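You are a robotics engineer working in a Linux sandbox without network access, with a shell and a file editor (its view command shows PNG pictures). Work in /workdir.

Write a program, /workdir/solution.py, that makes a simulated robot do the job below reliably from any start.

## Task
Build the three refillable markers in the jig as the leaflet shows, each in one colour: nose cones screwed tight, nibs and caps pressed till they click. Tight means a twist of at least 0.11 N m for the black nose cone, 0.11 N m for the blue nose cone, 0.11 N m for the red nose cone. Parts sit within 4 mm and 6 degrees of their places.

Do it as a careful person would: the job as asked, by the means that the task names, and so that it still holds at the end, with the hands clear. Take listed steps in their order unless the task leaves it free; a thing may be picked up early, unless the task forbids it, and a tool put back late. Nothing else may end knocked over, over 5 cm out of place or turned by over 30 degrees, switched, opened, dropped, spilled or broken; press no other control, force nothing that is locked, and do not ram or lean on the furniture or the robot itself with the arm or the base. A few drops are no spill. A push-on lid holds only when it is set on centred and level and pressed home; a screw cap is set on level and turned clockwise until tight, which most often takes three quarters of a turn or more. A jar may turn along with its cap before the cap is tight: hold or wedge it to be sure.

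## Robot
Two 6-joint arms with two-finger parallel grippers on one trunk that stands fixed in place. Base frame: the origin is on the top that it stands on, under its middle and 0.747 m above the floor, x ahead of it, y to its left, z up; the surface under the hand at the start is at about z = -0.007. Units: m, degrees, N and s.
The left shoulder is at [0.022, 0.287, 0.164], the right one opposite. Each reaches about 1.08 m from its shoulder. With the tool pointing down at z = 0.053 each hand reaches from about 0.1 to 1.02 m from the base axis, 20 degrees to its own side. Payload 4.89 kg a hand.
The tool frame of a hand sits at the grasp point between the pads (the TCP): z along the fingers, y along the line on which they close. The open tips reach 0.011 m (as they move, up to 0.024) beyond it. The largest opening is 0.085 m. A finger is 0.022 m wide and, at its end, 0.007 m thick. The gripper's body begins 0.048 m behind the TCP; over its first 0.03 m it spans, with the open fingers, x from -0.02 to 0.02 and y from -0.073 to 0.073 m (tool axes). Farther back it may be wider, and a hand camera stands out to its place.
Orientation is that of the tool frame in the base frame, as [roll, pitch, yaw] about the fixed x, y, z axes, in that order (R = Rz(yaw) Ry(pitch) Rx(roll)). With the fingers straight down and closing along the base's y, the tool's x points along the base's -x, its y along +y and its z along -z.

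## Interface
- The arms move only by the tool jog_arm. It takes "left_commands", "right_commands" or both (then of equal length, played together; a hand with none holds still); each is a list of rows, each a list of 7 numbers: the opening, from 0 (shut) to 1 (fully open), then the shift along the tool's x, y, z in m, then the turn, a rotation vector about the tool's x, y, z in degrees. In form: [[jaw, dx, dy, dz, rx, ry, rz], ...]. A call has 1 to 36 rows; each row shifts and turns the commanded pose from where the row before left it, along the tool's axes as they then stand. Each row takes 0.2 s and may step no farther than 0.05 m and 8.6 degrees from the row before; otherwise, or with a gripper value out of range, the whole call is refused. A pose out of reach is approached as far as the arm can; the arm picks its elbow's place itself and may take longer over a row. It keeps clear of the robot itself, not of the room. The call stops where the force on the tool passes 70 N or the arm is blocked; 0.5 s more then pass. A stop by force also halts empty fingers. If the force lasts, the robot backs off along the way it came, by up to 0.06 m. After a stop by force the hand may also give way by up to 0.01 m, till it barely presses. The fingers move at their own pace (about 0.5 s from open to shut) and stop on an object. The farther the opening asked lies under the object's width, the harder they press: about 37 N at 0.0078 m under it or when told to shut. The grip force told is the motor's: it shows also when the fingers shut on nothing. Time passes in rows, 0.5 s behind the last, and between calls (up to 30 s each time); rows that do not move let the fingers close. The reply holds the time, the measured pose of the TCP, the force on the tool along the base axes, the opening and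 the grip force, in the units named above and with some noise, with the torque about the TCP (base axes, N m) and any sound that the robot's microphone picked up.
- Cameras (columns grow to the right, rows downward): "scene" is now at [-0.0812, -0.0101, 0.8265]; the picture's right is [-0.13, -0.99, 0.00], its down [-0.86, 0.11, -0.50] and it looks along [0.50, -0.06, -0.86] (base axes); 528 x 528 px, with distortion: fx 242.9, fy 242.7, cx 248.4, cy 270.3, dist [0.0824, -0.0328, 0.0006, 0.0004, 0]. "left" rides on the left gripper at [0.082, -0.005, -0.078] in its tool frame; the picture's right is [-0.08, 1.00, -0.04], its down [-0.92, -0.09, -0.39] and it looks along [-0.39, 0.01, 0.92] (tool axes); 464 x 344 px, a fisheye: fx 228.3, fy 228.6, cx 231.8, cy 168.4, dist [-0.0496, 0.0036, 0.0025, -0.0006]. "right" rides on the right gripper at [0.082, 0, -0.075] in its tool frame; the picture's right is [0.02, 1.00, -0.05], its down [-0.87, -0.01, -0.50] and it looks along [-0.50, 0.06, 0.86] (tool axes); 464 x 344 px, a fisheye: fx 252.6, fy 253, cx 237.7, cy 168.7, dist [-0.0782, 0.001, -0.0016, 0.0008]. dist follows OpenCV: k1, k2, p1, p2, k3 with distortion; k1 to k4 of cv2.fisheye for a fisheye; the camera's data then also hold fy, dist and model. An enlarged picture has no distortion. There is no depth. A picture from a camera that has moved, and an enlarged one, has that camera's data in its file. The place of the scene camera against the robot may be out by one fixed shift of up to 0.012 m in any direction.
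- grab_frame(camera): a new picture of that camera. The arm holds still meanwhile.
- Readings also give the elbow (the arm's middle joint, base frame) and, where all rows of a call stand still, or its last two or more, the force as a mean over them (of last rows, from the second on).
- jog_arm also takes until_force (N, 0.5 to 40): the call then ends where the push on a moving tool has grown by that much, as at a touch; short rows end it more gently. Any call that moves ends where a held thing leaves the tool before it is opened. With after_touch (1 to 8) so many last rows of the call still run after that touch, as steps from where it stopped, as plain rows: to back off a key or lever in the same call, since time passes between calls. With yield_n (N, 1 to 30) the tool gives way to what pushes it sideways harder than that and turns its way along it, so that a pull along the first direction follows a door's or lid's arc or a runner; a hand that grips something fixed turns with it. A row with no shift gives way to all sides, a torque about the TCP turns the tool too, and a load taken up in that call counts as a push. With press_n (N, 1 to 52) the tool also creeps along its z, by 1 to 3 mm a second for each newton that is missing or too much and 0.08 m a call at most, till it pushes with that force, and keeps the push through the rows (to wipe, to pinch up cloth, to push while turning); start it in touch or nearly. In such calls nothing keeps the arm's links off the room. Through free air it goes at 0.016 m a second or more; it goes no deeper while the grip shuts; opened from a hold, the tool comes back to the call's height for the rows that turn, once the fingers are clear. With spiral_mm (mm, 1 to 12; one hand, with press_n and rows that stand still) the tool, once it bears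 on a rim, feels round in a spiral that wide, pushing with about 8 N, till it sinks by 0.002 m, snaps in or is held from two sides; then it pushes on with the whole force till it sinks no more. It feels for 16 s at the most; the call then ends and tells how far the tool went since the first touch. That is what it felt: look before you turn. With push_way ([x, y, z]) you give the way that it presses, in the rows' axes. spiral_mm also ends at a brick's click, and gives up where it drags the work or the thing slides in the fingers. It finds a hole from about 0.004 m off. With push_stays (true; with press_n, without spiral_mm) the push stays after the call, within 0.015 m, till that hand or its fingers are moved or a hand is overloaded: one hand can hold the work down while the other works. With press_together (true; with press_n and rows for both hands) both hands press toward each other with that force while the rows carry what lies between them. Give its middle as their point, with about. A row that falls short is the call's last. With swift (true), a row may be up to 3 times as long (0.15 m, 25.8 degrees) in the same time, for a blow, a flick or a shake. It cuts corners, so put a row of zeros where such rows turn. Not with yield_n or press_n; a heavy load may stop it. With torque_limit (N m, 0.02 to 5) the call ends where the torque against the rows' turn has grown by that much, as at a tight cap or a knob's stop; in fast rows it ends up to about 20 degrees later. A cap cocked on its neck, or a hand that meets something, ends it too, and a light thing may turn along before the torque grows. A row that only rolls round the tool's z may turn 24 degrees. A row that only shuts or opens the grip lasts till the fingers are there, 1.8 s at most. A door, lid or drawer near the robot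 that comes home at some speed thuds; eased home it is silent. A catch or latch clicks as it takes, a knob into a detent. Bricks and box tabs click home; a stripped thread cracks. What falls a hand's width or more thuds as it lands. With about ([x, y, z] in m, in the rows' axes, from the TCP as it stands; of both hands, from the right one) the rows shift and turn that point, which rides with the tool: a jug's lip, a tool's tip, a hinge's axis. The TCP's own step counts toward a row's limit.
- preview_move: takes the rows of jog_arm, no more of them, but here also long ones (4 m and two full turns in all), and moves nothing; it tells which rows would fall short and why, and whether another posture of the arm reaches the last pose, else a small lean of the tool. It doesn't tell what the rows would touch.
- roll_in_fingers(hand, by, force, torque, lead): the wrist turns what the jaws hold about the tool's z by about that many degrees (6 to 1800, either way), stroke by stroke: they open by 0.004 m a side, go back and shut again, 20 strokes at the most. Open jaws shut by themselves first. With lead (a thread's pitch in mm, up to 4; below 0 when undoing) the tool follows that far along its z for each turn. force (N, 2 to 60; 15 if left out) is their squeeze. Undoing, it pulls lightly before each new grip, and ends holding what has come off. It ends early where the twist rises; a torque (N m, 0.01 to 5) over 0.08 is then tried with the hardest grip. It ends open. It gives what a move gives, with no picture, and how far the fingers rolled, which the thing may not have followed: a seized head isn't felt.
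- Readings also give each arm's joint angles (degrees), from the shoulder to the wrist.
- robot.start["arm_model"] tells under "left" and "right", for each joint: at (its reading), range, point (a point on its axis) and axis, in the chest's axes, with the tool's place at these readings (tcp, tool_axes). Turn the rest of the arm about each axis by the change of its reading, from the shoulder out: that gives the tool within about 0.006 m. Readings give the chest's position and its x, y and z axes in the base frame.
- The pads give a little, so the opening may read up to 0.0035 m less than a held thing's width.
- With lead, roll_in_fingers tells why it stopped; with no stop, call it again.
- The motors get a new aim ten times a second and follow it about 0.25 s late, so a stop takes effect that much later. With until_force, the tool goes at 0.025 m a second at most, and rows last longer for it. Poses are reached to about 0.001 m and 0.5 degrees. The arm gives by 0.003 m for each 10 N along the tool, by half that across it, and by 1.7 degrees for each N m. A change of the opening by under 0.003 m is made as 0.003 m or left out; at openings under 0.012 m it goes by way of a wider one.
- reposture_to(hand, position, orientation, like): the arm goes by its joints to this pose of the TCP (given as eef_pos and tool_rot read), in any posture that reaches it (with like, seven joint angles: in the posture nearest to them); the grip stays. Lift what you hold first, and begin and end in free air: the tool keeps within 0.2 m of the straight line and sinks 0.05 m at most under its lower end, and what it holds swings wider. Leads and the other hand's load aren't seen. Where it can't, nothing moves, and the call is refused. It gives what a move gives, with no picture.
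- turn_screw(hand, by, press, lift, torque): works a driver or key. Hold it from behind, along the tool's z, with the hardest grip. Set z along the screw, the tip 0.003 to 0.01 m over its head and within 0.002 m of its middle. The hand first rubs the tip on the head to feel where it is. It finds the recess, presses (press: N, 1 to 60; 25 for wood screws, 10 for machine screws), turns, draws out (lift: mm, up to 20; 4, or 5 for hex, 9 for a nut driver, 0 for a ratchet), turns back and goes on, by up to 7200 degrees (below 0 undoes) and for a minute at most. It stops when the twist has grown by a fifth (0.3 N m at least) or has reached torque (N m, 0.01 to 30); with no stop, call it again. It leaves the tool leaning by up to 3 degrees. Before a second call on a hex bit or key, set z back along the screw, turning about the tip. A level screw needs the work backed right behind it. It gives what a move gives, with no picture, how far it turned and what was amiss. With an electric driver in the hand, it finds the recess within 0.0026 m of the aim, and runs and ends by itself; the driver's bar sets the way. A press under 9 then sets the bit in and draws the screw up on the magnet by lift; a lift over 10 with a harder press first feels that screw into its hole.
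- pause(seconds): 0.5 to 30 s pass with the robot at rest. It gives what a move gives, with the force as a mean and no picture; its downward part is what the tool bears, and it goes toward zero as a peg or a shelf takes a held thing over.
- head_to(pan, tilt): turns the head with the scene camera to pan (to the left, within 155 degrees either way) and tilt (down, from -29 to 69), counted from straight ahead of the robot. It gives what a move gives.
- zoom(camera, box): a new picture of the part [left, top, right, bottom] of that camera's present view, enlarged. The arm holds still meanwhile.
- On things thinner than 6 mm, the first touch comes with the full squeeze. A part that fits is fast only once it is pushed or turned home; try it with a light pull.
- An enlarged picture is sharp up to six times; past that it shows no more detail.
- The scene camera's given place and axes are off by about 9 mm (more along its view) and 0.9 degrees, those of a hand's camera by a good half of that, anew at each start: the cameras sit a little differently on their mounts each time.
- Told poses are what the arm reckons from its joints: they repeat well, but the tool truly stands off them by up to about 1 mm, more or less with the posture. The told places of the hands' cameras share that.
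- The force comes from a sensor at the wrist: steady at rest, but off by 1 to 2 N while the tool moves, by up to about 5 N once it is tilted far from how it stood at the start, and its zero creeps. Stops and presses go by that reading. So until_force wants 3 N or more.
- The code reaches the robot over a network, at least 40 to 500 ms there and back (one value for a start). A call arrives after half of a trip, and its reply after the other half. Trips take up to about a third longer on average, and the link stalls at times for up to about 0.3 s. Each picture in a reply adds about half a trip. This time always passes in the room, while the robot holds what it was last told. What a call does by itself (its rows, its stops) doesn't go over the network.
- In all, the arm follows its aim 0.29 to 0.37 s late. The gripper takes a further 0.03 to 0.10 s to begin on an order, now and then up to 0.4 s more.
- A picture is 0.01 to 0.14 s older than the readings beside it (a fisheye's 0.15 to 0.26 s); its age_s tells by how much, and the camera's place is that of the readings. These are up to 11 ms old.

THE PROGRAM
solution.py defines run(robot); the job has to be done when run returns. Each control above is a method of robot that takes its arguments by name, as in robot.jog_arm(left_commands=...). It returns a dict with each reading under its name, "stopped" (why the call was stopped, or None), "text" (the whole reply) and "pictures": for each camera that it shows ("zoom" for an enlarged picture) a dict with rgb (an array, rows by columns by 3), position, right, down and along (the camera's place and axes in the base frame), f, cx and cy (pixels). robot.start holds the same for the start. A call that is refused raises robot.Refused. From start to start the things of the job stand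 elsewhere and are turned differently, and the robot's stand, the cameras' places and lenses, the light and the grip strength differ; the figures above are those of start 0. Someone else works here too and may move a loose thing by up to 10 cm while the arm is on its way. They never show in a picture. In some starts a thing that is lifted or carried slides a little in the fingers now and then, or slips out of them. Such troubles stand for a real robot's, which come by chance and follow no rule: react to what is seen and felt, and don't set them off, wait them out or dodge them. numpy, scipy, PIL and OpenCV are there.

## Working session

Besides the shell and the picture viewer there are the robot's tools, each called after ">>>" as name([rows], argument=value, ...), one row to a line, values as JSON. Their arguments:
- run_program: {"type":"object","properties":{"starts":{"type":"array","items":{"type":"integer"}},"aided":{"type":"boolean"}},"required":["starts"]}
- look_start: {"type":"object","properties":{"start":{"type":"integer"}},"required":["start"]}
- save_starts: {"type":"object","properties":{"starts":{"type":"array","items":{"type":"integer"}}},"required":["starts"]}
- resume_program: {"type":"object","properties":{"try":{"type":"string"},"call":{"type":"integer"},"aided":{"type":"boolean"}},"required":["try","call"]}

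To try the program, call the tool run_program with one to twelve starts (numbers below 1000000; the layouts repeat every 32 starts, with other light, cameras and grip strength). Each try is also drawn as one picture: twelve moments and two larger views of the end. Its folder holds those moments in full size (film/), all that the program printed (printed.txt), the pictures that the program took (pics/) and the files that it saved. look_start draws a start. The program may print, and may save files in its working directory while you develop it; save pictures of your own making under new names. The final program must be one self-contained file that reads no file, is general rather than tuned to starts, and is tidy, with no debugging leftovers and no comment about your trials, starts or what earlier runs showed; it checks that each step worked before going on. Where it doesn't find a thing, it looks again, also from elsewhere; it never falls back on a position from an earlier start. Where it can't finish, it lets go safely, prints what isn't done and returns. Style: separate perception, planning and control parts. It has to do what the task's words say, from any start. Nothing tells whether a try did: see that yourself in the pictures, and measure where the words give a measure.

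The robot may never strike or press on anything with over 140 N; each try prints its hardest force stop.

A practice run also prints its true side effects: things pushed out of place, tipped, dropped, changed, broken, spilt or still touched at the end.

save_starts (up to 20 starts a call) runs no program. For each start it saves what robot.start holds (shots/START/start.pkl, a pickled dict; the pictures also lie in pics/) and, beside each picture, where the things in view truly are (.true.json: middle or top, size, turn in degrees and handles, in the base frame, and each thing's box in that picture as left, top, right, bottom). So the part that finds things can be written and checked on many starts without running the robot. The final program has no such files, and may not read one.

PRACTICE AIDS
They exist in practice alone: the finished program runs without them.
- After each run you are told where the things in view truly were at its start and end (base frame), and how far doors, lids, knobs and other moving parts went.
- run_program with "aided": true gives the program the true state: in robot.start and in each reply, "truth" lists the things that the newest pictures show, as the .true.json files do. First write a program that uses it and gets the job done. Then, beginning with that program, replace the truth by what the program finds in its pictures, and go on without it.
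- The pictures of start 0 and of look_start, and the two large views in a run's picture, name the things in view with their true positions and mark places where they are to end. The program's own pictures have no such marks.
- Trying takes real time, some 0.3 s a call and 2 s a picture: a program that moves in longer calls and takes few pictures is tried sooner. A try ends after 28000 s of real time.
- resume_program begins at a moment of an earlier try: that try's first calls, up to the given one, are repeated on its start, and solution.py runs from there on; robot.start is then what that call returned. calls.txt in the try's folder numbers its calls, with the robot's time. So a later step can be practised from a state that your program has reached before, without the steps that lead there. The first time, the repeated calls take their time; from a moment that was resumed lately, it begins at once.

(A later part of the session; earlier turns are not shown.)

```bash
cd /workdir && ls && wc -l src/*.py dev/*.py && cat src/a_geometry.py
```

```text
dev
last.sh
mont.py
pics
runs
shots
solution.py
src
start0
truth_tab.py
v
   550 src/a_geometry.py
    67 src/b1_pictures.py
   193 src/b2_fit.py
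   172 src/b3_search.py
   123 src/c1_routes.py
   209 src/c2_plans.py
   194 src/d_control.py
   267 src/e1_scout.py
   306 src/e2_builder.py
    26 dev/an8.py
    14 dev/an8b.py
    69 dev/base.py
    40 dev/cal0.py
    82 dev/dbg.py
    21 dev/e1.py
    10 dev/e10.py
    11 dev/e11.py
    22 dev/e12.py
    29 dev/e13.py
    17 dev/e14.py
    19 dev/e15.py
    41 dev/e2.py
    32 dev/e3.py
    25 dev/e4.py
    14 dev/e5.py
    11 dev/e6.py
    23 dev/e7.py
    21 dev/e8.py
    20 dev/e9.py
     7 dev/ed.py
    62 dev/lib.py
    81 dev/mock.py
    20 dev/ortho.py
    32 dev/rep.py
    12 dev/stat.py
    90 dev/x0.py
    82 dev/x1.py
  3014 total
"""Builds three refillable markers in their jig, in the order of the leaflet:
barrels, ink cartridges, nose cones (screwed tight), nibs and caps (pressed till they click).

Parts of this file: geometry and models, perception, planning, control, and the job itself.
Lengths are in metres and angles in degrees, in the robot's base frame unless said otherwise.
"""
import itertools
from dataclasses import dataclass, replace
from functools import lru_cache

import cv2
import numpy as np
from scipy import ndimage
from scipy.optimize import least_squares
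from scipy.spatial.transform import Rotation

HANDS = ("left", "right")
OTHER = {"left": "right", "right": "left"}
COLOURS = ("black", "blue", "red")
X, Y, UP = np.eye(3)
DOWN = np.diag([-1.0, 1.0, -1.0])  # the tool's axes with the fingers straight down


class Trouble(Exception):
    """A step did not work out; it may be tried again."""


# ======================================================================================
# Geometry and models
# ======================================================================================

def norm(v):
    return np.linalg.norm(v, axis=-1)


def unit(v):
    v = np.asarray(v, float)
    return v / np.maximum(norm(v), 1e-12)[..., None]


def turn(axis, degrees):
    """Rotation matrix (or a stack of them) about an axis."""
    x, y, z = unit(axis)
    k = np.array([[0, -z, y], [z, 0, -x], [-y, x, 0]])
    a = np.radians(degrees)[..., None, None]
    return np.eye(3) + np.sin(a) * k + (1 - np.cos(a)) * (k @ k)


def turn_by(vector):
    return Rotation.from_rotvec(vector).as_matrix()


def angle_between(a, b):
    return np.degrees(np.arccos(np.clip(np.sum(unit(a) * unit(b), -1), -1, 1)))


def turn_onto(a, b):
    """The smallest rotation that takes direction a to direction b."""
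    axis = np.cross(a, b)
    return turn(axis if norm(axis) > 1e-9 else axes_about(a)[:, 0], angle_between(a, b))


def axes_about(z):
    """Axes with the given z, whose x is level."""
    x = np.cross(UP, z)
    x = unit(x) if norm(x) > 1e-6 else X
    return np.column_stack([x, np.cross(z, x), z])


def direction(heading, elevation=0.0):
    h, e = np.radians(heading), np.radians(elevation)
    return np.array([np.cos(h) * np.cos(e), np.sin(h) * np.cos(e), np.sin(e)])


def heading_of(v):
    return np.degrees(np.arctan2(v[1], v[0]))


def wrap(degrees):
    return (degrees + 180.0) % 360.0 - 180.0


def pose(position, axes):
    t = np.eye(4)
    t[:3, :3], t[:3, 3] = axes, position
    return t


def shifted(t, shift):
    return pose(t[:3, 3] + shift, t[:3, :3])


def apply(t, points):
    return np.asarray(points) @ t[:3, :3].T + t[:3, 3]


def distance_between(a, b):
    """How far two poses are apart, and by how many degrees they differ."""
    return norm(a[:3, 3] - b[:3, 3]), np.degrees(Rotation.from_matrix(a[:3, :3].T @ b[:3, :3]).magnitude())


def nudge(twist, about):
    """The motion that shifts by twist[:3] and turns by the rotation vector twist[3:] about a point."""
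    axes = turn_by(twist[3:])
    return pose(about + twist[:3] - axes @ about, axes)


def tool_axes(heading, tilt=0.0):
    """Fingers down, then tilted so that they point toward the heading; the camera trails."""
    return turn(UP, heading) @ turn(Y, -tilt) @ DOWN


@dataclass(eq=False)
class Solid:
    """A box, or a cylinder about its z; its surface is grown by `skin`."""
    name: str
    centre: np.ndarray
    axes: np.ndarray
    half: np.ndarray
    round: bool = False
    skin: float = 0.0

    def distance(self, points):
        p = np.abs((points - self.centre) @ self.axes)
        if self.round:
            d = [np.hypot(p[..., 0], p[..., 1]) - self.half[0], p[..., 2] - self.half[2]]
        else:
            d = [p[..., i] - self.half[i] for i in range(3)]
        outside = np.sqrt(sum(np.maximum(c, 0) ** 2 for c in d))
        return outside + np.minimum(np.maximum.reduce(d), 0) - self.skin

    def blocks(self, eye, points):
        """Whether the solid stands between the eye and each point (n, 3)."""
        start, way = (eye - self.centre) @ self.axes, (points - eye) @ self.axes + 1e-12
        half = self.half + self.skin
        enter, leave = (-np.sign(way) * half - start) / way, (np.sign(way) * half - start) / way
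        if self.round:
            square = np.sum(way[:, :2] ** 2, 1)
            nearest = -(way[:, :2] @ start[:2]) / square
            inside = np.sqrt(np.maximum(nearest ** 2 - (start[:2] @ start[:2] - half[0] ** 2) / square, 0))
            enter[:, :2], leave[:, :2] = (nearest - inside)[:, None], (nearest + inside)[:, None]
        return np.maximum(enter.max(1), 0) < np.minimum(leave.min(1), 1)


def box(name, frame, low, high):
    low, high = np.asarray(low, float), np.asarray(high, float)
    return Solid(name, apply(frame, (low + high) / 2), frame[:3, :3], np.abs(high - low) / 2)


def cylinder(name, a, b, radius, skin=0.0):
    a, b = np.asarray(a, float), np.asarray(b, float)
    half = np.array([radius, radius, norm(b - a) / 2])
    return Solid(name, (a + b) / 2, axes_about(unit(b - a)), half, True, skin)


def capsule(name, a, b, radius):
    return cylinder(name, a, b, 0.0, radius)


def gap_to(solids, points, radii=0.0, enough=0.05):
    """Least distance, up to `enough`, of each set of balls (..., n, 3) from the solids."""
    flat = points.reshape(-1, points.shape[-2], 3)
    middle = (flat.min(1) + flat.max(1)) / 2
    reach = (norm(flat - middle[:, None]) + radii).max(1)
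    gap = np.full(len(flat), float(enough))
    for solid in solids:
        near = solid.distance(middle) - reach < gap
        if near.any():
            gap[near] = np.minimum(gap[near], (solid.distance(flat[near]) - radii).min(1))
    return gap.reshape(points.shape[:-2])


# Outlines of the parts at scale 1, as (height, radius) in millimetres from the foot up.
PROFILES = {
    "barrel": [(0, 12.1), (0.7, 12.7), (44, 12.7), (44.1, 13.1), (89, 13.1), (90, 11.3), (100, 11.3)],
    "cartridge": [(0, 7.4), (0.7, 8), (107.3, 8), (108, 7.4)],
    "cone": [(0, 14.1), (0.9, 14.9), (23, 14.9), (23.8, 14.4), (26.9, 14.3), (27, 10.4), (39.6, 10.4), (40, 10)],
    "nib": [(0, 4.1), (1, 5), (25.5, 5), (28.5, 4.6), (31.5, 3.6), (34, 1.3)],
    "cap": [(0, 13.7), (0.4, 14), (39.6, 14), (41, 12.6)],
    "dot": [(0, 6.7), (0.01, 6.7)],  # the colour dot in front of each hole of the jig
}
CONVEX_PIECES = {"barrel": (slice(0, 3), slice(3, 5), slice(5, 7)), "cone": (slice(0, 5), slice(5, 8))}


@dataclass(frozen=True, eq=False)
class Part:
    """A turned part of a marker: `foot` is the middle of its lower end, `axis` points to its upper."""
    kind: str
    colour: str
    scale: float
    foot: np.ndarray
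    axis: np.ndarray

    @property
    def name(self):
        return f"{self.colour} {self.kind}"

    @property
    def profile(self):
        return np.array(PROFILES[self.kind]) * self.scale / 1000

    @property
    def length(self):
        return self.profile[-1, 0]

    @property
    def radius(self):
        return self.profile[:, 1].max()

    @property
    def centre(self):
        return self.at(self.length / 2)

    @property
    def top(self):
        return self.at(self.length)

    @property
    def lean(self):
        return angle_between(self.axis, UP)

    def at(self, height):
        return self.foot + np.multiply.outer(height, self.axis)

    def placed(self, centre, axis):
        return replace(self, foot=centre - axis * self.length / 2, axis=axis)

    def moved(self, t):
        return replace(self, foot=apply(t, self.foot), axis=t[:3, :3] @ self.axis)

    def solids(self):
        if self.kind != "cone":
            return [cylinder(self.name, self.foot, self.top, self.radius)]
        shoulder, neck = self.profile[5]
        return [cylinder(self.name, self.foot, self.at(shoulder), self.radius),
                cylinder(self.name, self.foot, self.top, neck)]

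    def surface(self):
        """Points spread over the part's side."""
        ring = turn(self.axis, np.arange(0, 360, 30)) @ axes_about(self.axis)[:, 0] * self.radius
        heights = np.linspace(0, self.length, int(self.length / 0.012) + 2)
        return (self.at(heights)[:, None] + ring).reshape(-1, 3)


def solids_of(parts):
    return [solid for part in parts for solid in part.solids()]


@dataclass(frozen=True)
class Step:
    """How one kind of part goes in. Sizes are in millimetres at scale 1; heights count from the barrel's foot."""
    entry: float  # the top of what is there before it
    caught: float  # with its foot below this, the part is in and may be let go
    rest: float  # where its foot comes to rest by its own weight
    seat: float  # the height of its foot when it is home
    holds: tuple  # how far above its foot it may be held, best first
    slants: tuple  # angles between the fingers and its axis, best first


STEPS = {  # in the order of the leaflet
    "barrel": Step(34, 14, 0, 0, (57, 52, 62, 68), (55, 62, 48, 70, 80)),
    "cartridge": Step(100.8, 96.5, 93, 5.2, (88, 70, 55), (55, 65, 45, 80)),
    "cone": Step(113.3, 99.5, 97, 90.2, (17, 12, 23, 6), (62, 70, 54, 80, 88)),
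    "nib": Step(130.2, 125, 118, 116.4, (27.5, 24, 19), (80, 75, 85, 90)),
    "cap": Step(150.6, 125, 119.5, 117.4, (23, 18, 30, 36), (62, 70, 54, 80, 88)),
}


@dataclass(frozen=True, eq=False)
class Jig:
    """`frame` is at the middle of the jig's underside, with y along its holes; `colours` go with rising y."""
    frame: np.ndarray
    scale: float
    colours: tuple

    HEIGHT, PITCH, DOT_X, HOLE_X, FLOOR = 0.042, 0.08, -0.024, 0.005, 0.008

    @classmethod
    def under(cls, dots, colours):
        """The jig that has these three dots, which are on the side toward the robot."""
        if np.cross(dots[2] - dots[0], UP) @ dots[1] < 0:
            dots, colours = dots[::-1], colours[::-1]
        scale, axes = norm(dots[2] - dots[0]) / (2 * cls.PITCH), turn(UP, heading_of(dots[2] - dots[0]) - 90)
        return cls(pose(np.mean(dots, 0) - axes @ [cls.DOT_X, 0, cls.HEIGHT] * scale, axes), scale, tuple(colours))

    def point(self, colour, x, z):
        return apply(self.frame, self.scale * np.array([x, self.PITCH * (self.colours.index(colour) - 1), z]))

    def floor(self, colour):
        return self.point(colour, self.HOLE_X, self.FLOOR)

    @property
    def dots(self):
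        return [Part("dot", c, self.scale, self.point(c, self.DOT_X, self.HEIGHT), UP) for c in self.colours]

    def moved(self, t):
        return replace(self, frame=t @ self.frame)

    def solids(self):
        return [box("jig", self.frame, *self.scale * np.array([(-0.035, -0.115, 0), (0.035, 0.115, self.HEIGHT)]))]


@dataclass(frozen=True, eq=False)
class Board:
    """The parts board with its racks; `frame` is on its top, under the jig's middle. Sizes are in millimetres."""
    frame: np.ndarray
    scale: float

    LOW, HIGH = (-180, -380, -9), (140, 380, 0)
    SLOTS = (190, 255, 320)
    CRADLE_X, CRADLE_Z, RACK_X, RACK_FLOOR = -106, 20, 49, 4

    def point(self, x, y, z):
        return apply(self.frame, np.array([x, y, z]) * self.scale / 1000)

    def box(self, name, low, high):
        return box(name, self.frame, *np.array([low, high]) * self.scale / 1000)

    @property
    def table(self):
        return self.point(*self.LOW)[2]

    def beyond_edge(self, points):
        return self.box("", (*self.LOW[:2], -1e4), (*self.HIGH[:2], 1e4)).distance(points)

    def levels_near(self, point):
        """The heights of what a thing near this place may lie on."""
        beyond = self.beyond_edge(point)
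        return [self.frame[2, 3]] * int(beyond < 0.015) + [self.table] * int(beyond > -0.015)

    def racks(self):
        cradles = [self.box("cradle", (x - 3.5, y - 17.5, 0), (x + 3.5, y + 17.5, 19))
                   for x in (self.CRADLE_X - 30, self.CRADLE_X + 30) for y in self.SLOTS]
        return cradles + [self.box("rack", (32, 168, 0), (66, 342, 34)), self.box("rack", (-35, -336, 0), (-8, -174, 16))]

    def bounds(self):
        """The ground, and the walls behind and to the right of the work."""
        return [self.box("table", (-2000, -2000, -200), (2000, 2000, self.LOW[2])), self.box("board", self.LOW, self.HIGH),
                box("wall", self.frame, (0.375, -2, 0), (1, 2, 2)), box("wall", self.frame, (-2, -1.5, 0), (1, -0.725, 2))]


LEAFLET_FACE = pose((-0.0965, 0, 0.004), turn(Y, 30))  # from the middle of its foot; the face is an A3 sheet


def leaflet_solids(frame):
    return [box("leaflet", frame @ LEAFLET_FACE, (-0.002, -0.213, -0.004), (0.006, 0.213, 0.305)),
            box("leaflet", frame, (-0.097, -0.213, 0), (0.1, 0.213, 0.004)),
            box("leaflet", frame, (0.02, -0.06, 0), (0.1, 0.06, 0.2))]


FULL_OPENING = 0.085
PAD_HALF_WIDTH = 0.011
PAD_LENGTH = 0.0375


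def tip_reach(opening):
    """How far the finger tips stand beyond the TCP; the fingers swing on parallel links."""
    return np.sqrt(0.0575 ** 2 - (opening / 2 - 0.0055) ** 2) - 0.0332


def between(a, b, step):
    a, b = np.asarray(a, float), np.asarray(b, float)
    return np.linspace(a, b, int(np.ceil(norm((b - a)[:3]) / step)) + 1)


def finger_joints(opening):
    """(y, z) of a finger's inner knuckle, outer knuckle and outer elbow in the tool frame."""
    h, tip = opening / 2, tip_reach(opening)
    return (h + 0.0075, tip - 0.046), (h + 0.026, tip - 0.053), (0.059 + 0.24 * h, -0.068 - 0.6 * h)


@lru_cache(maxsize=None)
def hand_balls(opening_mm):
    """The fingers, and the rest of the hand, as balls (x, y, z, radius) in the tool frame."""
    opening = opening_mm / 1000
    h, tip, w = opening / 2, tip_reach(opening), PAD_HALF_WIDTH
    inner, outer, elbow = finger_joints(opening)
    finger = [between((0, y, tip, 0), (w, y, tip, 0), 0.004) for y in (h, h + 0.0075)]
    finger += [between((w, y, tip - 0.004, 0), (w, y, tip - PAD_LENGTH, 0), 0.005) for y in (h, h + 0.0075)]
    finger += [between((x * 0.008, h + 0.0135, tip - 0.006, 0), (x * 0.0135, h + 0.031, tip - 0.049, 0), 0.006)
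               for x in (0, 1)]
    finger += [between((0.005, *joint, 0.0068), (x, *joint, 0.0068), 0.009)
               for joint, x in ((inner, 0.0135), (outer, 0.009))]
    links = [between((0.007, *outer, 0.009), (0.007, *elbow, 0.009), 0.01)[1:],
             between((0.012, *inner, 0.009), (0.012, 0.013, -0.08, 0.009), 0.012)[1:]]
    body = [(0, 0.012, -0.07, 0.023), (0, -0.012, -0.07, 0.023), (0, 0.023, -0.09, 0.024), (0, -0.023, -0.09, 0.024),
            (0, 0, -0.125, 0.043), (0, 0, -0.15, 0.042), (0, 0, -0.18, 0.042),
            (-0.04, 0, -0.1, 0.024), (-0.04, 0, -0.118, 0.024), (0.055, 0, -0.122, 0.014), (0.085, 0, -0.104, 0.03)]
    mirrors = [np.array([sx, sy, 1, 1]) for sx in (1, -1) for sy in (1, -1)]
    finger, links = (np.unique(np.vstack([np.vstack(p) * m for m in mirrors]) + 0.0, axis=0) for p in (finger, links))
    return finger, np.vstack([links, body])


def hand_solids(tool, opening):
    """The hand as boxes and cylinders: what it hides from a camera, and what the other arm avoids."""
    h, tip, w = opening / 2, tip_reach(opening), PAD_HALF_WIDTH
    inner, outer, elbow = finger_joints(opening)
    solids = [box("hand", tool, (-0.02, -0.03, -0.105), (0.02, 0.03, -0.05)),
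              box("hand", tool, (-0.02, -0.044, -0.105), (0.02, 0.044, -0.07)),
              box("hand", tool, (-0.054, -0.018, -0.13), (0, 0.018, -0.086)),
              cylinder("hand", *apply(tool, [(0, 0, -0.102), (0, 0, -0.2)]), 0.039),
              capsule("camera", *apply(tool, [(0.06, 0, -0.118), (0.086, 0, -0.104)]), 0.026)]
    for s in (1, -1):
        solids += [box("finger", tool, (-w, s * h, tip - 0.04), (w, s * (h + 0.0075), tip)),
                   box("finger", tool, (-0.009, s * h, tip - 0.045), (0.009, s * (h + 0.0135), tip - 0.006))]
        for a, b, wide in ((inner, outer, 0.0135), (outer, elbow, 0.0135), (inner, (0.013, -0.08), 0.0195),
                           (elbow, (0.03, -0.088), 0.008)):
            a, b = np.array([0, s * a[0], a[1]]), np.array([0, s * b[0], b[1]])
            along = unit(b - a)
            frame = tool @ pose(a, np.column_stack([X, np.cross(along, X), along]))
            solids.append(box("finger", frame, (-wide, -0.007, -0.007), (wide, 0.007, norm(b - a) + 0.007)))
    return solids


POST = [cylinder("post", (0, 0, -0.02), (0, 0, 0.09), 0.056),
        box("post", np.eye(4), (-0.13, -0.028, 0.075), (0.075, 0.028, 0.12)),
        capsule("post", (-0.005, 0, 0.1), (-0.14, 0, 0.8), 0.03),
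        capsule("post", (-0.15, 0, 0.85), (-0.11, 0, 0.85), 0.08)]


class ArmModel:
    """Kinematics of one arm. A posture is the TCP's place with the wrist's pitch, swing and roll."""
    SWING_RANGE = (-52.0, 72.0)  # from the hand lying beside the forearm to the wrist nearly straight

    def __init__(self, model, chest):
        point, axis = np.array(model["point"]), np.array(model["axis"])
        side = axis[1]
        in_plane = lambda v: norm(v - (v @ side) * side)
        self.base = point[0] + chest
        self.upper, self.fore = in_plane(point[3] - point[1]), in_plane(point[4] - point[3])
        self.shoulder_offset, self.fore_offset, self.offset = (point[[1, 3, 5]] - point[0]) @ side
        self.link = abs((point[6] - point[5]) @ axis[5])
        self.hand = abs((np.array(model["tcp"]) - point[5]) @ axis[6])
        self.range = np.array(model["range"])[[0, 1, 3, 4, 6]] + [6, -6]

    def posture(self, tools):
        """Postures (n, 6) for tool poses (n, 4, 4)."""
        tools = np.reshape(tools, (-1, 4, 4))
        wrist = tools[:, :3, 3] - self.hand * tools[:, :3, 2] - self.base
        heading = np.arctan2(wrist[:, 1], wrist[:, 0]) - np.arcsin(np.clip(self.offset / norm(wrist[:, :2]), -1, 1))
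        back = turn(UP, -np.degrees(heading))
        m = back @ tools[:, :3, :3] @ DOWN
        ahead = np.sum(back[:, 0] * (tools[:, :3, 3] - self.base), 1) > 0  # else the swing counts as out of range
        swing = np.where(ahead, -np.arcsin(np.clip(m[:, 1, 2], -1, 1)), np.pi / 2)
        angles = [np.arctan2(m[:, 0, 2], m[:, 2, 2]), swing, np.arctan2(m[:, 1, 0], m[:, 1, 1])]
        return np.column_stack([tools[:, :3, 3], *np.degrees(angles)])

    def solve(self, postures):
        """For postures (n, 6): the tool poses, the links' ends, and the degrees left to the joints' limits."""
        postures = np.reshape(postures, (-1, 6))
        place, (pitch, swing, roll) = postures[:, :3] - self.base, postures[:, 3:].T
        pitched = turn(Y, pitch)
        swung = pitched @ turn(X, swing)
        hand = pitched[:, :, 0] * self.link - swung[:, :, 2] * self.hand + Y * self.offset
        ahead = np.sqrt(np.maximum(norm(place[:, :2]) ** 2 - hand[:, 1] ** 2, 0))
        heading = np.degrees(np.arctan2(place[:, 1], place[:, 0]) - np.arctan2(hand[:, 1], ahead))
        r, z = ahead - hand[:, 0], place[:, 2] - hand[:, 2]
        bend = np.arccos(np.clip((r * r + z * z - self.upper ** 2 - self.fore ** 2) / (2 * self.upper * self.fore), -1, 1))
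        lean = np.arctan2(r, z) - np.arctan2(self.fore * np.sin(bend), self.upper + self.fore * np.cos(bend))
        joints = np.column_stack([heading, np.degrees(lean), np.degrees(bend), np.degrees(lean + bend) - pitch, roll])
        slack = np.minimum(joints - self.range[:, 0], self.range[:, 1] - joints).min(1)
        outward = swing * np.sign(self.offset)
        slack = np.minimum.reduce([slack, outward - self.SWING_RANGE[0], self.SWING_RANGE[1] - outward,
                                   np.degrees(bend) - 20])
        slack[np.minimum(ahead, r + self.link * pitched[:, 0, 0]) < 0.06] = -90
        frame = turn(UP, heading)
        out, side = frame[:, :, 0], frame[:, :, 1]
        tools = np.tile(np.eye(4), (len(postures), 1, 1))
        tools[:, :3, :3], tools[:, :3, 3] = frame @ swung @ turn(UP, roll) @ DOWN, postures[:, :3]
        base = np.broadcast_to(self.base, out.shape)
        elbow = base + self.upper * (out * np.sin(lean)[:, None] + UP * np.cos(lean)[:, None])
        wrist = base + out * r[:, None] + UP * z[:, None]
        link, along = (frame @ pitched)[:, :, 0], tools[:, :3, 2]
        second = wrist + side * self.offset
        third = second + link * self.link
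        inward = side * np.sign(self.offset)
        upper, fore = side * self.shoulder_offset, side * self.fore_offset
        ends = [(base - UP * 0.16, base + UP * 0.02), (base, base + upper + inward * 0.02),
                (base + upper, elbow + upper), (elbow + upper + inward * 0.02, elbow + inward * 0.015),
                (elbow + fore, wrist + fore), (wrist - inward * 0.025, second), (second - link * 0.025, third),
                (third - along * 0.025, third + along * 0.06)]
        return tools, np.array(ends).transpose(2, 0, 1, 3), slack

    RADII = (0.068, 0.068, 0.054, 0.065, 0.044, 0.046, 0.046, 0.046)

    def foot_solids(self):
        foot = pose((*self.base[:2], 0), np.eye(3))
        return [box("arm's foot", foot, (-0.101, -0.101, -0.03), (0.101, 0.101, 0.002)),
                cylinder("arm's foot", foot[:3, 3], foot[:3, 3] + UP * 0.02, 0.078),
                cylinder("arm's foot", foot[:3, 3], foot[:3, 3] + UP * 0.07, 0.063)]

    def link_solids(self, tool):
        ends = self.solve(self.posture(tool))[1][0]
        return [capsule("arm", a, b, radius) for (a, b), radius in zip(ends, self.RADII)]

    def link_balls(self, ends, links):
        """Balls that fill the given links: their middles (n, m, 3) and radii (m)."""
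        counts = (4, 4, 12, 4, 12, 5, 4, 3)
        middles = [np.linspace(ends[:, i, 0], ends[:, i, 1], counts[i], axis=1) for i in links]
        return np.concatenate(middles, 1), np.concatenate([[self.RADII[i]] * counts[i] for i in links])

    def self_gap(self, ends, points, radii, links):
        """Least distance of balls (n, m, 3) from the given links of the same postures."""
        gaps = []
        for i in links:
            a, d = ends[:, i, :1], ends[:, i, 1:] - ends[:, i, :1]
            share = np.clip(np.sum((points - a) * d, -1) / np.sum(d * d, -1), 0, 1)
            gaps.append((norm(points - a - share[..., None] * d) - radii).min(1) - self.RADII[i])
        return np.min(gaps, 0)


class Bench:
    """What is known of the things on the table. Room that has not been looked at yet counts as taken."""

    def __init__(self, arms):
        self.stand = POST + [solid for arm in arms for solid in arm.foot_solids()]
        self.unseen = [box("unseen", np.eye(4), (-2, -2, -1), (2, 2, 0.07))]
        self.leaflet = [box("leaflet", np.eye(4), (0.3, -2, -1), (2, 2, 0.29))]
        self.cloths = []
        self.cloth_give = 0.0  # how deep the hand may brush into cloth
        self.jig = self.board = None
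        self.loose = {}  # the parts that are neither held nor built in, by name
        self.heights = {colour: {} for colour in COLOURS}  # of each kind of part that a marker has, as in STEPS
        self.axes = {colour: UP for colour in COLOURS}  # a marker may lean a little in its hole

    def in_marker(self, kind, colour, height):
        """The part in line with its marker, with its foot at a height as in STEPS."""
        scale, axis = self.jig.scale, self.axes[colour]
        return Part(kind, colour, scale, self.jig.floor(colour) + axis * height * scale / 1000, axis)

    def height_of(self, part):
        return (part.foot - self.jig.floor(part.colour))[2] * 1000 / self.jig.scale

    def marker(self, colour):
        return [self.in_marker(kind, colour, height) for kind, height in self.heights[colour].items()]

    def parts(self):
        return [*self.loose.values(), *(part for colour in COLOURS for part in self.marker(colour))]

    def solids(self, without=()):
        solids = self.stand + self.unseen + self.leaflet + solids_of(self.parts())
        solids += [replace(cloth, skin=-self.cloth_give) for cloth in self.cloths]
        if self.board is not None:
            solids += self.board.bounds() + self.board.racks() + self.jig.solids()
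        return [solid for solid in solids if solid.name not in without]

    def hiders(self, parts=()):
        """What may hide these parts from a camera."""
        under = ["jig"] * any(part.kind == "dot" for part in parts)
        return self.solids(["unseen", "table", "board", "wall", "cloth", *under, *(part.name for part in parts)])
```

```bash
cd /workdir && cat src/e2_builder.py
```

```text
TOUCH = 4  # newtons that tell a touch
TIGHT = 0.16  # newton metres to which a nose cone is turned: what is asked, with room for the sensor's error
TRIES = 7  # for each part


class Builder:
    """Builds the markers step by step, and checks each part before it goes on."""

    def __init__(self, robot):
        self.cell = Cell(robot)
        self.bench, self.scout = self.cell.bench, Scout(self.cell)
        self.troubles = (Trouble, robot.Refused)
        self.done = set()  # the names of the parts that are home and checked

    def build(self):
        self.scout.survey()
        colours = list(self.bench.jig.colours)
        for kind in STEPS:
            for attempt in range(TRIES):
                self.cell.whim = min(attempt, 3)
                missing = [colour for colour in colours if f"{colour} {kind}" not in self.done]
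                if missing and attempt in (2, 5):
                    self.attempt("a new look round", self.scout.survey)
                for colour in missing:
                    self.attempt(f"{colour} {kind}", self.add, kind, colour)
            colours = [colour for colour in colours if f"{colour} {kind}" in self.done]

    def attempt(self, what, action, *arguments):
        try:
            action(*arguments)
        except self.troubles as trouble:
            print(f"{what}: {trouble}")
        self.bench.cloth_give = 0.0

    def finish(self):
        """Takes the hands clear of the work, and tells what is left to do."""
        for arm in sorted(self.cell.arms.values(), key=self.cell.parked):
            try:
                self.cell.park(arm)
            except self.troubles:
                arm.rise(0.1)
        missing = [f"{colour} {kind}" for kind in STEPS for colour in COLOURS if f"{colour} {kind}" not in self.done]
        print("Not done: " + ", ".join(missing) if missing else "All three markers are built.")

    def add(self, kind, colour):
        """Brings a part to its marker unless it is there already, drives it home, and checks it."""
        heights, clicked = self.bench.heights[colour], False
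        if not (kind in heights and self.is_on(kind, colour)):
            clicked = self.bring(kind, colour)
        part = self.bench.marker(colour)[-1]
        if kind == "cone":
            self.screw(part)
        elif heights[kind] > 2.5 and not clicked:
            self.press(part)
        heights[kind] = STEPS[kind].seat
        if not self.is_on(kind, colour):
            raise Trouble("it is not on its marker")
        self.done.add(part.name)

    def is_on(self, kind, colour):
        """Whether the last part of a marker is really there; if two looks don't show it, it counts as lost."""
        for whim in (self.cell.whim, 3):
            self.cell.whim, whim = whim, self.cell.whim
            seen, self.cell.whim = self.scout.see_marker(colour), whim
            if seen:
                return True
        self.scout.lose(f"{colour} {kind}", self.bench.jig.floor(colour))
        del self.bench.heights[colour][kind]
        return False

    def best_plan(self, part, planner, *more):
        """The better of both arms' plans for a part: (cost, arm, grasp)."""
        best = (np.inf, None, None)
        for arm in self.cell.arms.values():
            parked = self.cell.parked(arm)
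            start = arm.model.posture(pose(part.centre + UP * 0.1, tool_axes(0)))[0] if parked else arm.posture
            grasp = planner(self.cell.space(arm, [part.name]), self.bench, part, start, *more)
            if grasp and grasp.cost + 0.7 * parked < best[0]:
                best = (grasp.cost + 0.7 * parked, arm, grasp)
        return best

    def choose(self, part, bearable):
        """An arm and a grasp to build a part in or, where that costs more than is bearable, to move it first."""
        judge = lambda laid: self.best_plan(laid, plan_building)[0]
        for self.bench.cloth_give in (0, 0.008, 0.016, 0.06):
            best = self.best_plan(part, plan_building)
            if best[0] > bearable:
                best = min(best, self.best_plan(part, plan_moving, judge), key=lambda plan: plan[0])
            if best[0] < np.inf or gap_to(self.bench.cloths, part.surface()) >= 0.05:
                break
        return best[1:]

    def bring(self, kind, colour):
        """Puts a loose part on its marker; tells whether it has clicked home already."""
        for moves in range(3):
            part, pictures = self.scout.find(kind, colour)
            arm, grasp = self.choose(part, 3.5 + 2 * moves)
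            if grasp is None:
                self.make_room(part)
                continue
            clicked = self.carry(arm, grasp, part, pictures)
            if grasp.lay_at is None:
                return clicked
        raise Trouble("the fingers cannot get at it")

    def make_room(self, part):
        """Moves the nearest other part away from one that the fingers cannot get at."""
        gap = lambda other: gap_to(other.solids(), part.surface())
        others = [other for other in self.bench.loose.values() if other.name != part.name and gap(other) < 0.03]
        for other in sorted(others, key=gap):
            other, pictures = self.scout.find(other.kind, other.colour)
            _, arm, grasp = self.best_plan(other, plan_moving, lambda laid: 0)
            if grasp is not None:
                return self.carry(arm, grasp, other, pictures)
        raise Trouble("the fingers cannot get at it")

    def carry(self, arm, grasp, part, pictures):
        """Takes a part to where the grasp is meant for. If that fails, it goes back to where it was."""
        grasp = self.reach(arm, grasp, part, pictures)
        try:
            self.lift(arm, grasp, self.bench.loose[part.name])
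            if grasp.lay_at is None:
                return self.insert(arm)
            return self.lay_down(arm, grasp.lay_at, grasp.opening)
        finally:
            if arm.held is not None:
                self.take_back(arm, grasp)

    def reach(self, arm, grasp, part, pictures):
        """Sets the open fingers round a part; returns the grasp as the last look has corrected it."""
        self.cell.go(arm, shifted(grasp.tool, UP * HOVER), grasp.opening)
        motion = self.scout.confirm(arm, part, pictures)
        self.bench.loose[part.name], tool = part.moved(motion), motion @ grasp.tool
        arm.settle(shifted(tool, UP * (HOVER - 0.005)))
        arm.lower(HOVER - 0.005, TOUCH, 0.0025)
        if arm.tool[2, 3] > tool[2, 3] + 0.002:
            arm.rise(HOVER)
            raise Trouble("the fingers met something on their way down")
        arm.settle(shifted(tool, UP * max(arm.tool[2, 3] - tool[2, 3] - 0.0007, 0)))
        return replace(grasp, tool=tool)

    def lift(self, arm, grasp, part):
        """Grips a part, gently if it is a thin cap, and lifts it clear."""
        arm.set_fingers(grasp.width - (0.005 if part.kind == "cap" else 0.012))
        if not arm.squeezes or not -0.005 < arm.width - grasp.width < 0.002:
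            arm.set_fingers(grasp.opening)
            arm.rise(HOVER)
            raise Trouble("the fingers did not get it")
        held = part.moved(np.linalg.inv(arm.tool))
        by_ends = abs(held.axis[1]) > 0.7
        arm.held = held.placed(held.centre * [1, 0, 1], held.axis if by_ends else unit(held.axis * [1, 0, 1]))
        del self.bench.loose[part.name]
        arm.rise(HOVER + 0.01 * (part.kind == "cartridge"))

    def let_go(self, arm, opening):
        """Opens the fingers and takes them up past the part; returns the part as it was left."""
        part, arm.held = arm.held.moved(arm.tool), None
        arm.set_fingers(opening)
        lowest = apply(arm.tool, hand_balls(round(opening * 1000))[0][:, :3])[:, 2].min()
        arm.rise(part.surface()[:, 2].max() + 0.012 - lowest)
        return part

    def lay_down(self, arm, tool, opening):
        rise = HOVER + 0.01 * (arm.held.kind == "cartridge")
        self.cell.go(arm, shifted(tool, UP * rise))
        arm.settle(shifted(tool, UP * rise))
        arm.lower(rise + 0.001, TOUCH)
        part = self.let_go(arm, opening)
        self.bench.loose[part.name] = part

    def take_back(self, arm, grasp):
        """Lays the held part down where it came from, or failing that right below; notes it as lost if it fell."""
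        try:
            if arm.squeezes:
                self.lay_down(arm, grasp.tool, grasp.opening)
        finally:
            if arm.held is not None and arm.squeezes:
                while arm.tool[2, 3] > self.bench.board.table and not arm.lower(0.07, TOUCH):
                    continue
                part = self.let_go(arm, grasp.opening)
                self.bench.loose[part.name] = part
            elif arm.held is not None:
                part, arm.held = arm.held.moved(arm.tool), None
                self.scout.lose(part.name, part.centre)
                heights = self.bench.heights[part.colour]
                is_next = part.kind == list(STEPS)[len(heights)]
                if is_next and norm((part.foot - self.bench.jig.floor(part.colour))[:2]) < 0.015:
                    heights[part.kind] = STEPS[part.kind].rest  # it may have fallen into its place

    def line_up(self, arm):
        """Takes the held part to just above its marker, after a look at both; returns the tool's pose at the entry."""
        cell, bench, held = self.cell, self.bench, arm.held
        cost, entry = plan_setting(cell.space(arm), bench, held, arm.posture)
        parts, points = self.scout.landmarks(held.colour)
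        tools, costs = waiting_poses(entry)
        _, tool = plan_view(cell.space(arm), arm.camera.mount, arm.model.posture(entry), tools, costs, points,
                            bench.hiders(parts), 0.004)
        if cost == np.inf or tool is None:
            raise Trouble("there is no room at the marker")
        cell.go(arm, tool)
        aside = self.scout.see_target(arm, held.colour)
        self.scout.see_held(arm)
        target = bench.in_marker(held.kind, held.colour, STEPS[held.kind].entry)
        entry = shifted(brought_to(entry, arm.held, target), aside)
        cell.go(arm, shifted(entry, UP * 0.012))
        arm.settle(shifted(entry, UP * 0.005))
        return entry

    def insert(self, arm):
        """Puts the held part in or on its marker, as far as it goes in the fingers; tells whether it clicked home."""
        kind, colour, step = arm.held.kind, arm.held.colour, STEPS[arm.held.kind]
        opening, clicks = 2 * arm.held.radius + 0.01, arm.clicks
        above = lambda height: arm.held.moved(arm.tool).foot[2] - self.bench.in_marker(kind, colour, height).foot[2]
        entry = self.line_up(arm)
        lowest = entry[2, 3] - free_depth(replace(self.cell.space(arm), opening=opening), entry, above(step.seat))
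        if arm.lower(min(above(step.caught) + 0.004, arm.tool[2, 3] - lowest), TOUCH, 0.0015) and above(step.caught) > 0:
            arm.bear_down(10, 5, spiral_mm=4)
        if above(step.caught) > 0:
            arm.rise(0.015 - above(step.entry))
            raise Trouble("it did not go in")
        arm.lower(arm.tool[2, 3] - lowest, 16 if kind in ("cartridge", "nib") else TOUCH, 0.001)
        clicked = arm.clicks > clicks and above(step.seat) < 0.002
        self.bench.heights[colour][kind] = self.bench.height_of(arm.held.moved(arm.tool))
        self.let_go(arm, opening)
        return clicked

    def press(self, part):
        """Presses a part home with the shut finger tips, no harder than it takes."""
        arm, tool = self.plan_over(part, part.top[2] + tip_reach(0), np.arange(-150, 151, 15), False)
        tool = shifted(tool, tool[:3, 1] * 0.0035 * (part.kind == "nib"))
        self.cell.go(arm, shifted(tool, UP * 0.015), 0.0)
        arm.settle(shifted(tool, UP * 0.008))
        home = self.bench.in_marker(part.kind, part.colour, STEPS[part.kind].seat).top[2] + tip_reach(0)
        free_force, clicks = arm.force, arm.clicks
        for force in (22, 38, 52):
            if force <= 40:
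                arm.lower(arm.tool[2, 3] - home + force * GIVE + 0.003, force, 0.001)
            else:
                arm.bear_down(force, 10)
            arm.unload(free_force)
            seated = abs(arm.tool[2, 3] - home) < 0.002
            if arm.clicks > clicks or seated and force > {"barrel": 0, "cartridge": 30}.get(part.kind, np.inf):
                break
        self.bench.heights[part.colour][part.kind] += (arm.tool[2, 3] - tool[2, 3]) * 1000 / part.scale
        arm.rise(0.02)
        if arm.clicks == clicks and not seated:
            raise Trouble("it did not go home")

    def plan_over(self, part, height, rolls, all_rolls):
        """The arm and the pose with which the fingers point down at a part in the jig, with one of the wrist's rolls."""
        for arm in self.scout.arms_for(part.top):
            tools = arm.model.solve([(*part.top[:2], height, 0, 0, roll) for roll in rolls])[0]
            costs = ease(replace(self.cell.space(arm, [part.name]), opening=0.03), tools, arm.posture, 0.03, 0.003)
            if (costs.max() if all_rolls else costs.min()) < np.inf:
                return arm, tools[0 if all_rolls else costs.argmin()]
        raise Trouble("there is no room over the marker")

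    def screw(self, cone):
        """Turns a nose cone by its neck till it is tight. Pressing down wedges the barrel against the jig's floor."""
        shoulder, neck = cone.profile[5]
        grip_height = lambda part: part.at(shoulder)[2] + tip_reach(2 * neck) + 0.001
        home = grip_height(self.bench.in_marker("cone", cone.colour, STEPS["cone"].seat))
        arm, tool = self.plan_over(cone, grip_height(cone), np.arange(160, -161, -20), True)
        opening, snug, tight = 2 * neck + 0.012, False, False
        self.cell.go(arm, shifted(tool, UP * 0.025), opening)
        arm.settle(shifted(tool, UP * 0.02))
        free_force = arm.force
        arm.lower(0.02, TOUCH)
        try:
            for stroke in range(12):
                arm.settle(tool)
                arm.set_fingers(0)
                if not abs(arm.width - 2 * neck) < 0.004:
                    raise Trouble("the fingers did not get its neck")
                slowly = snug or stroke >= 5
                force, degrees, limit = (35 if stroke < 7 else 50, 4, TIGHT) if slowly else (15, 20, 0.06)
                arm.bear_down(force, 5)
                rows = [(0, 0, 0, 0, 0, degrees)] * min(320 // degrees, ROWS_PER_CALL)
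                stopped = "torque" in arm.jog(rows, press_n=force, torque_limit=limit)
                snug, tight = snug or stopped, slowly and stopped
                arm.unload(free_force)
                tool[2, 3] = arm.tool[2, 3]
                if tight:
                    break
                arm.set_fingers(opening)
                back = arm.posture[5] - 160
                count = int(abs(back) / 20) + 1
                arm.jog([(0, 0, -0.002, 0, 0, 0)] + [(0, 0, 0, 0, 0, back / count)] * count + [STILL] * 2)
        finally:
            self.bench.heights[cone.colour]["cone"] += (tool[2, 3] - grip_height(cone)) * 1000 / cone.scale
            arm.unload(free_force)
            arm.set_fingers(opening)
            arm.rise(0.03)
        if not tight or tool[2, 3] > home + 0.003:
            raise Trouble("it did not screw down tight")


def run(robot):
    builder = Builder(robot)
    try:
        builder.build()
    except builder.troubles as trouble:
        print(f"Giving up: {trouble}")
    builder.finish()
```

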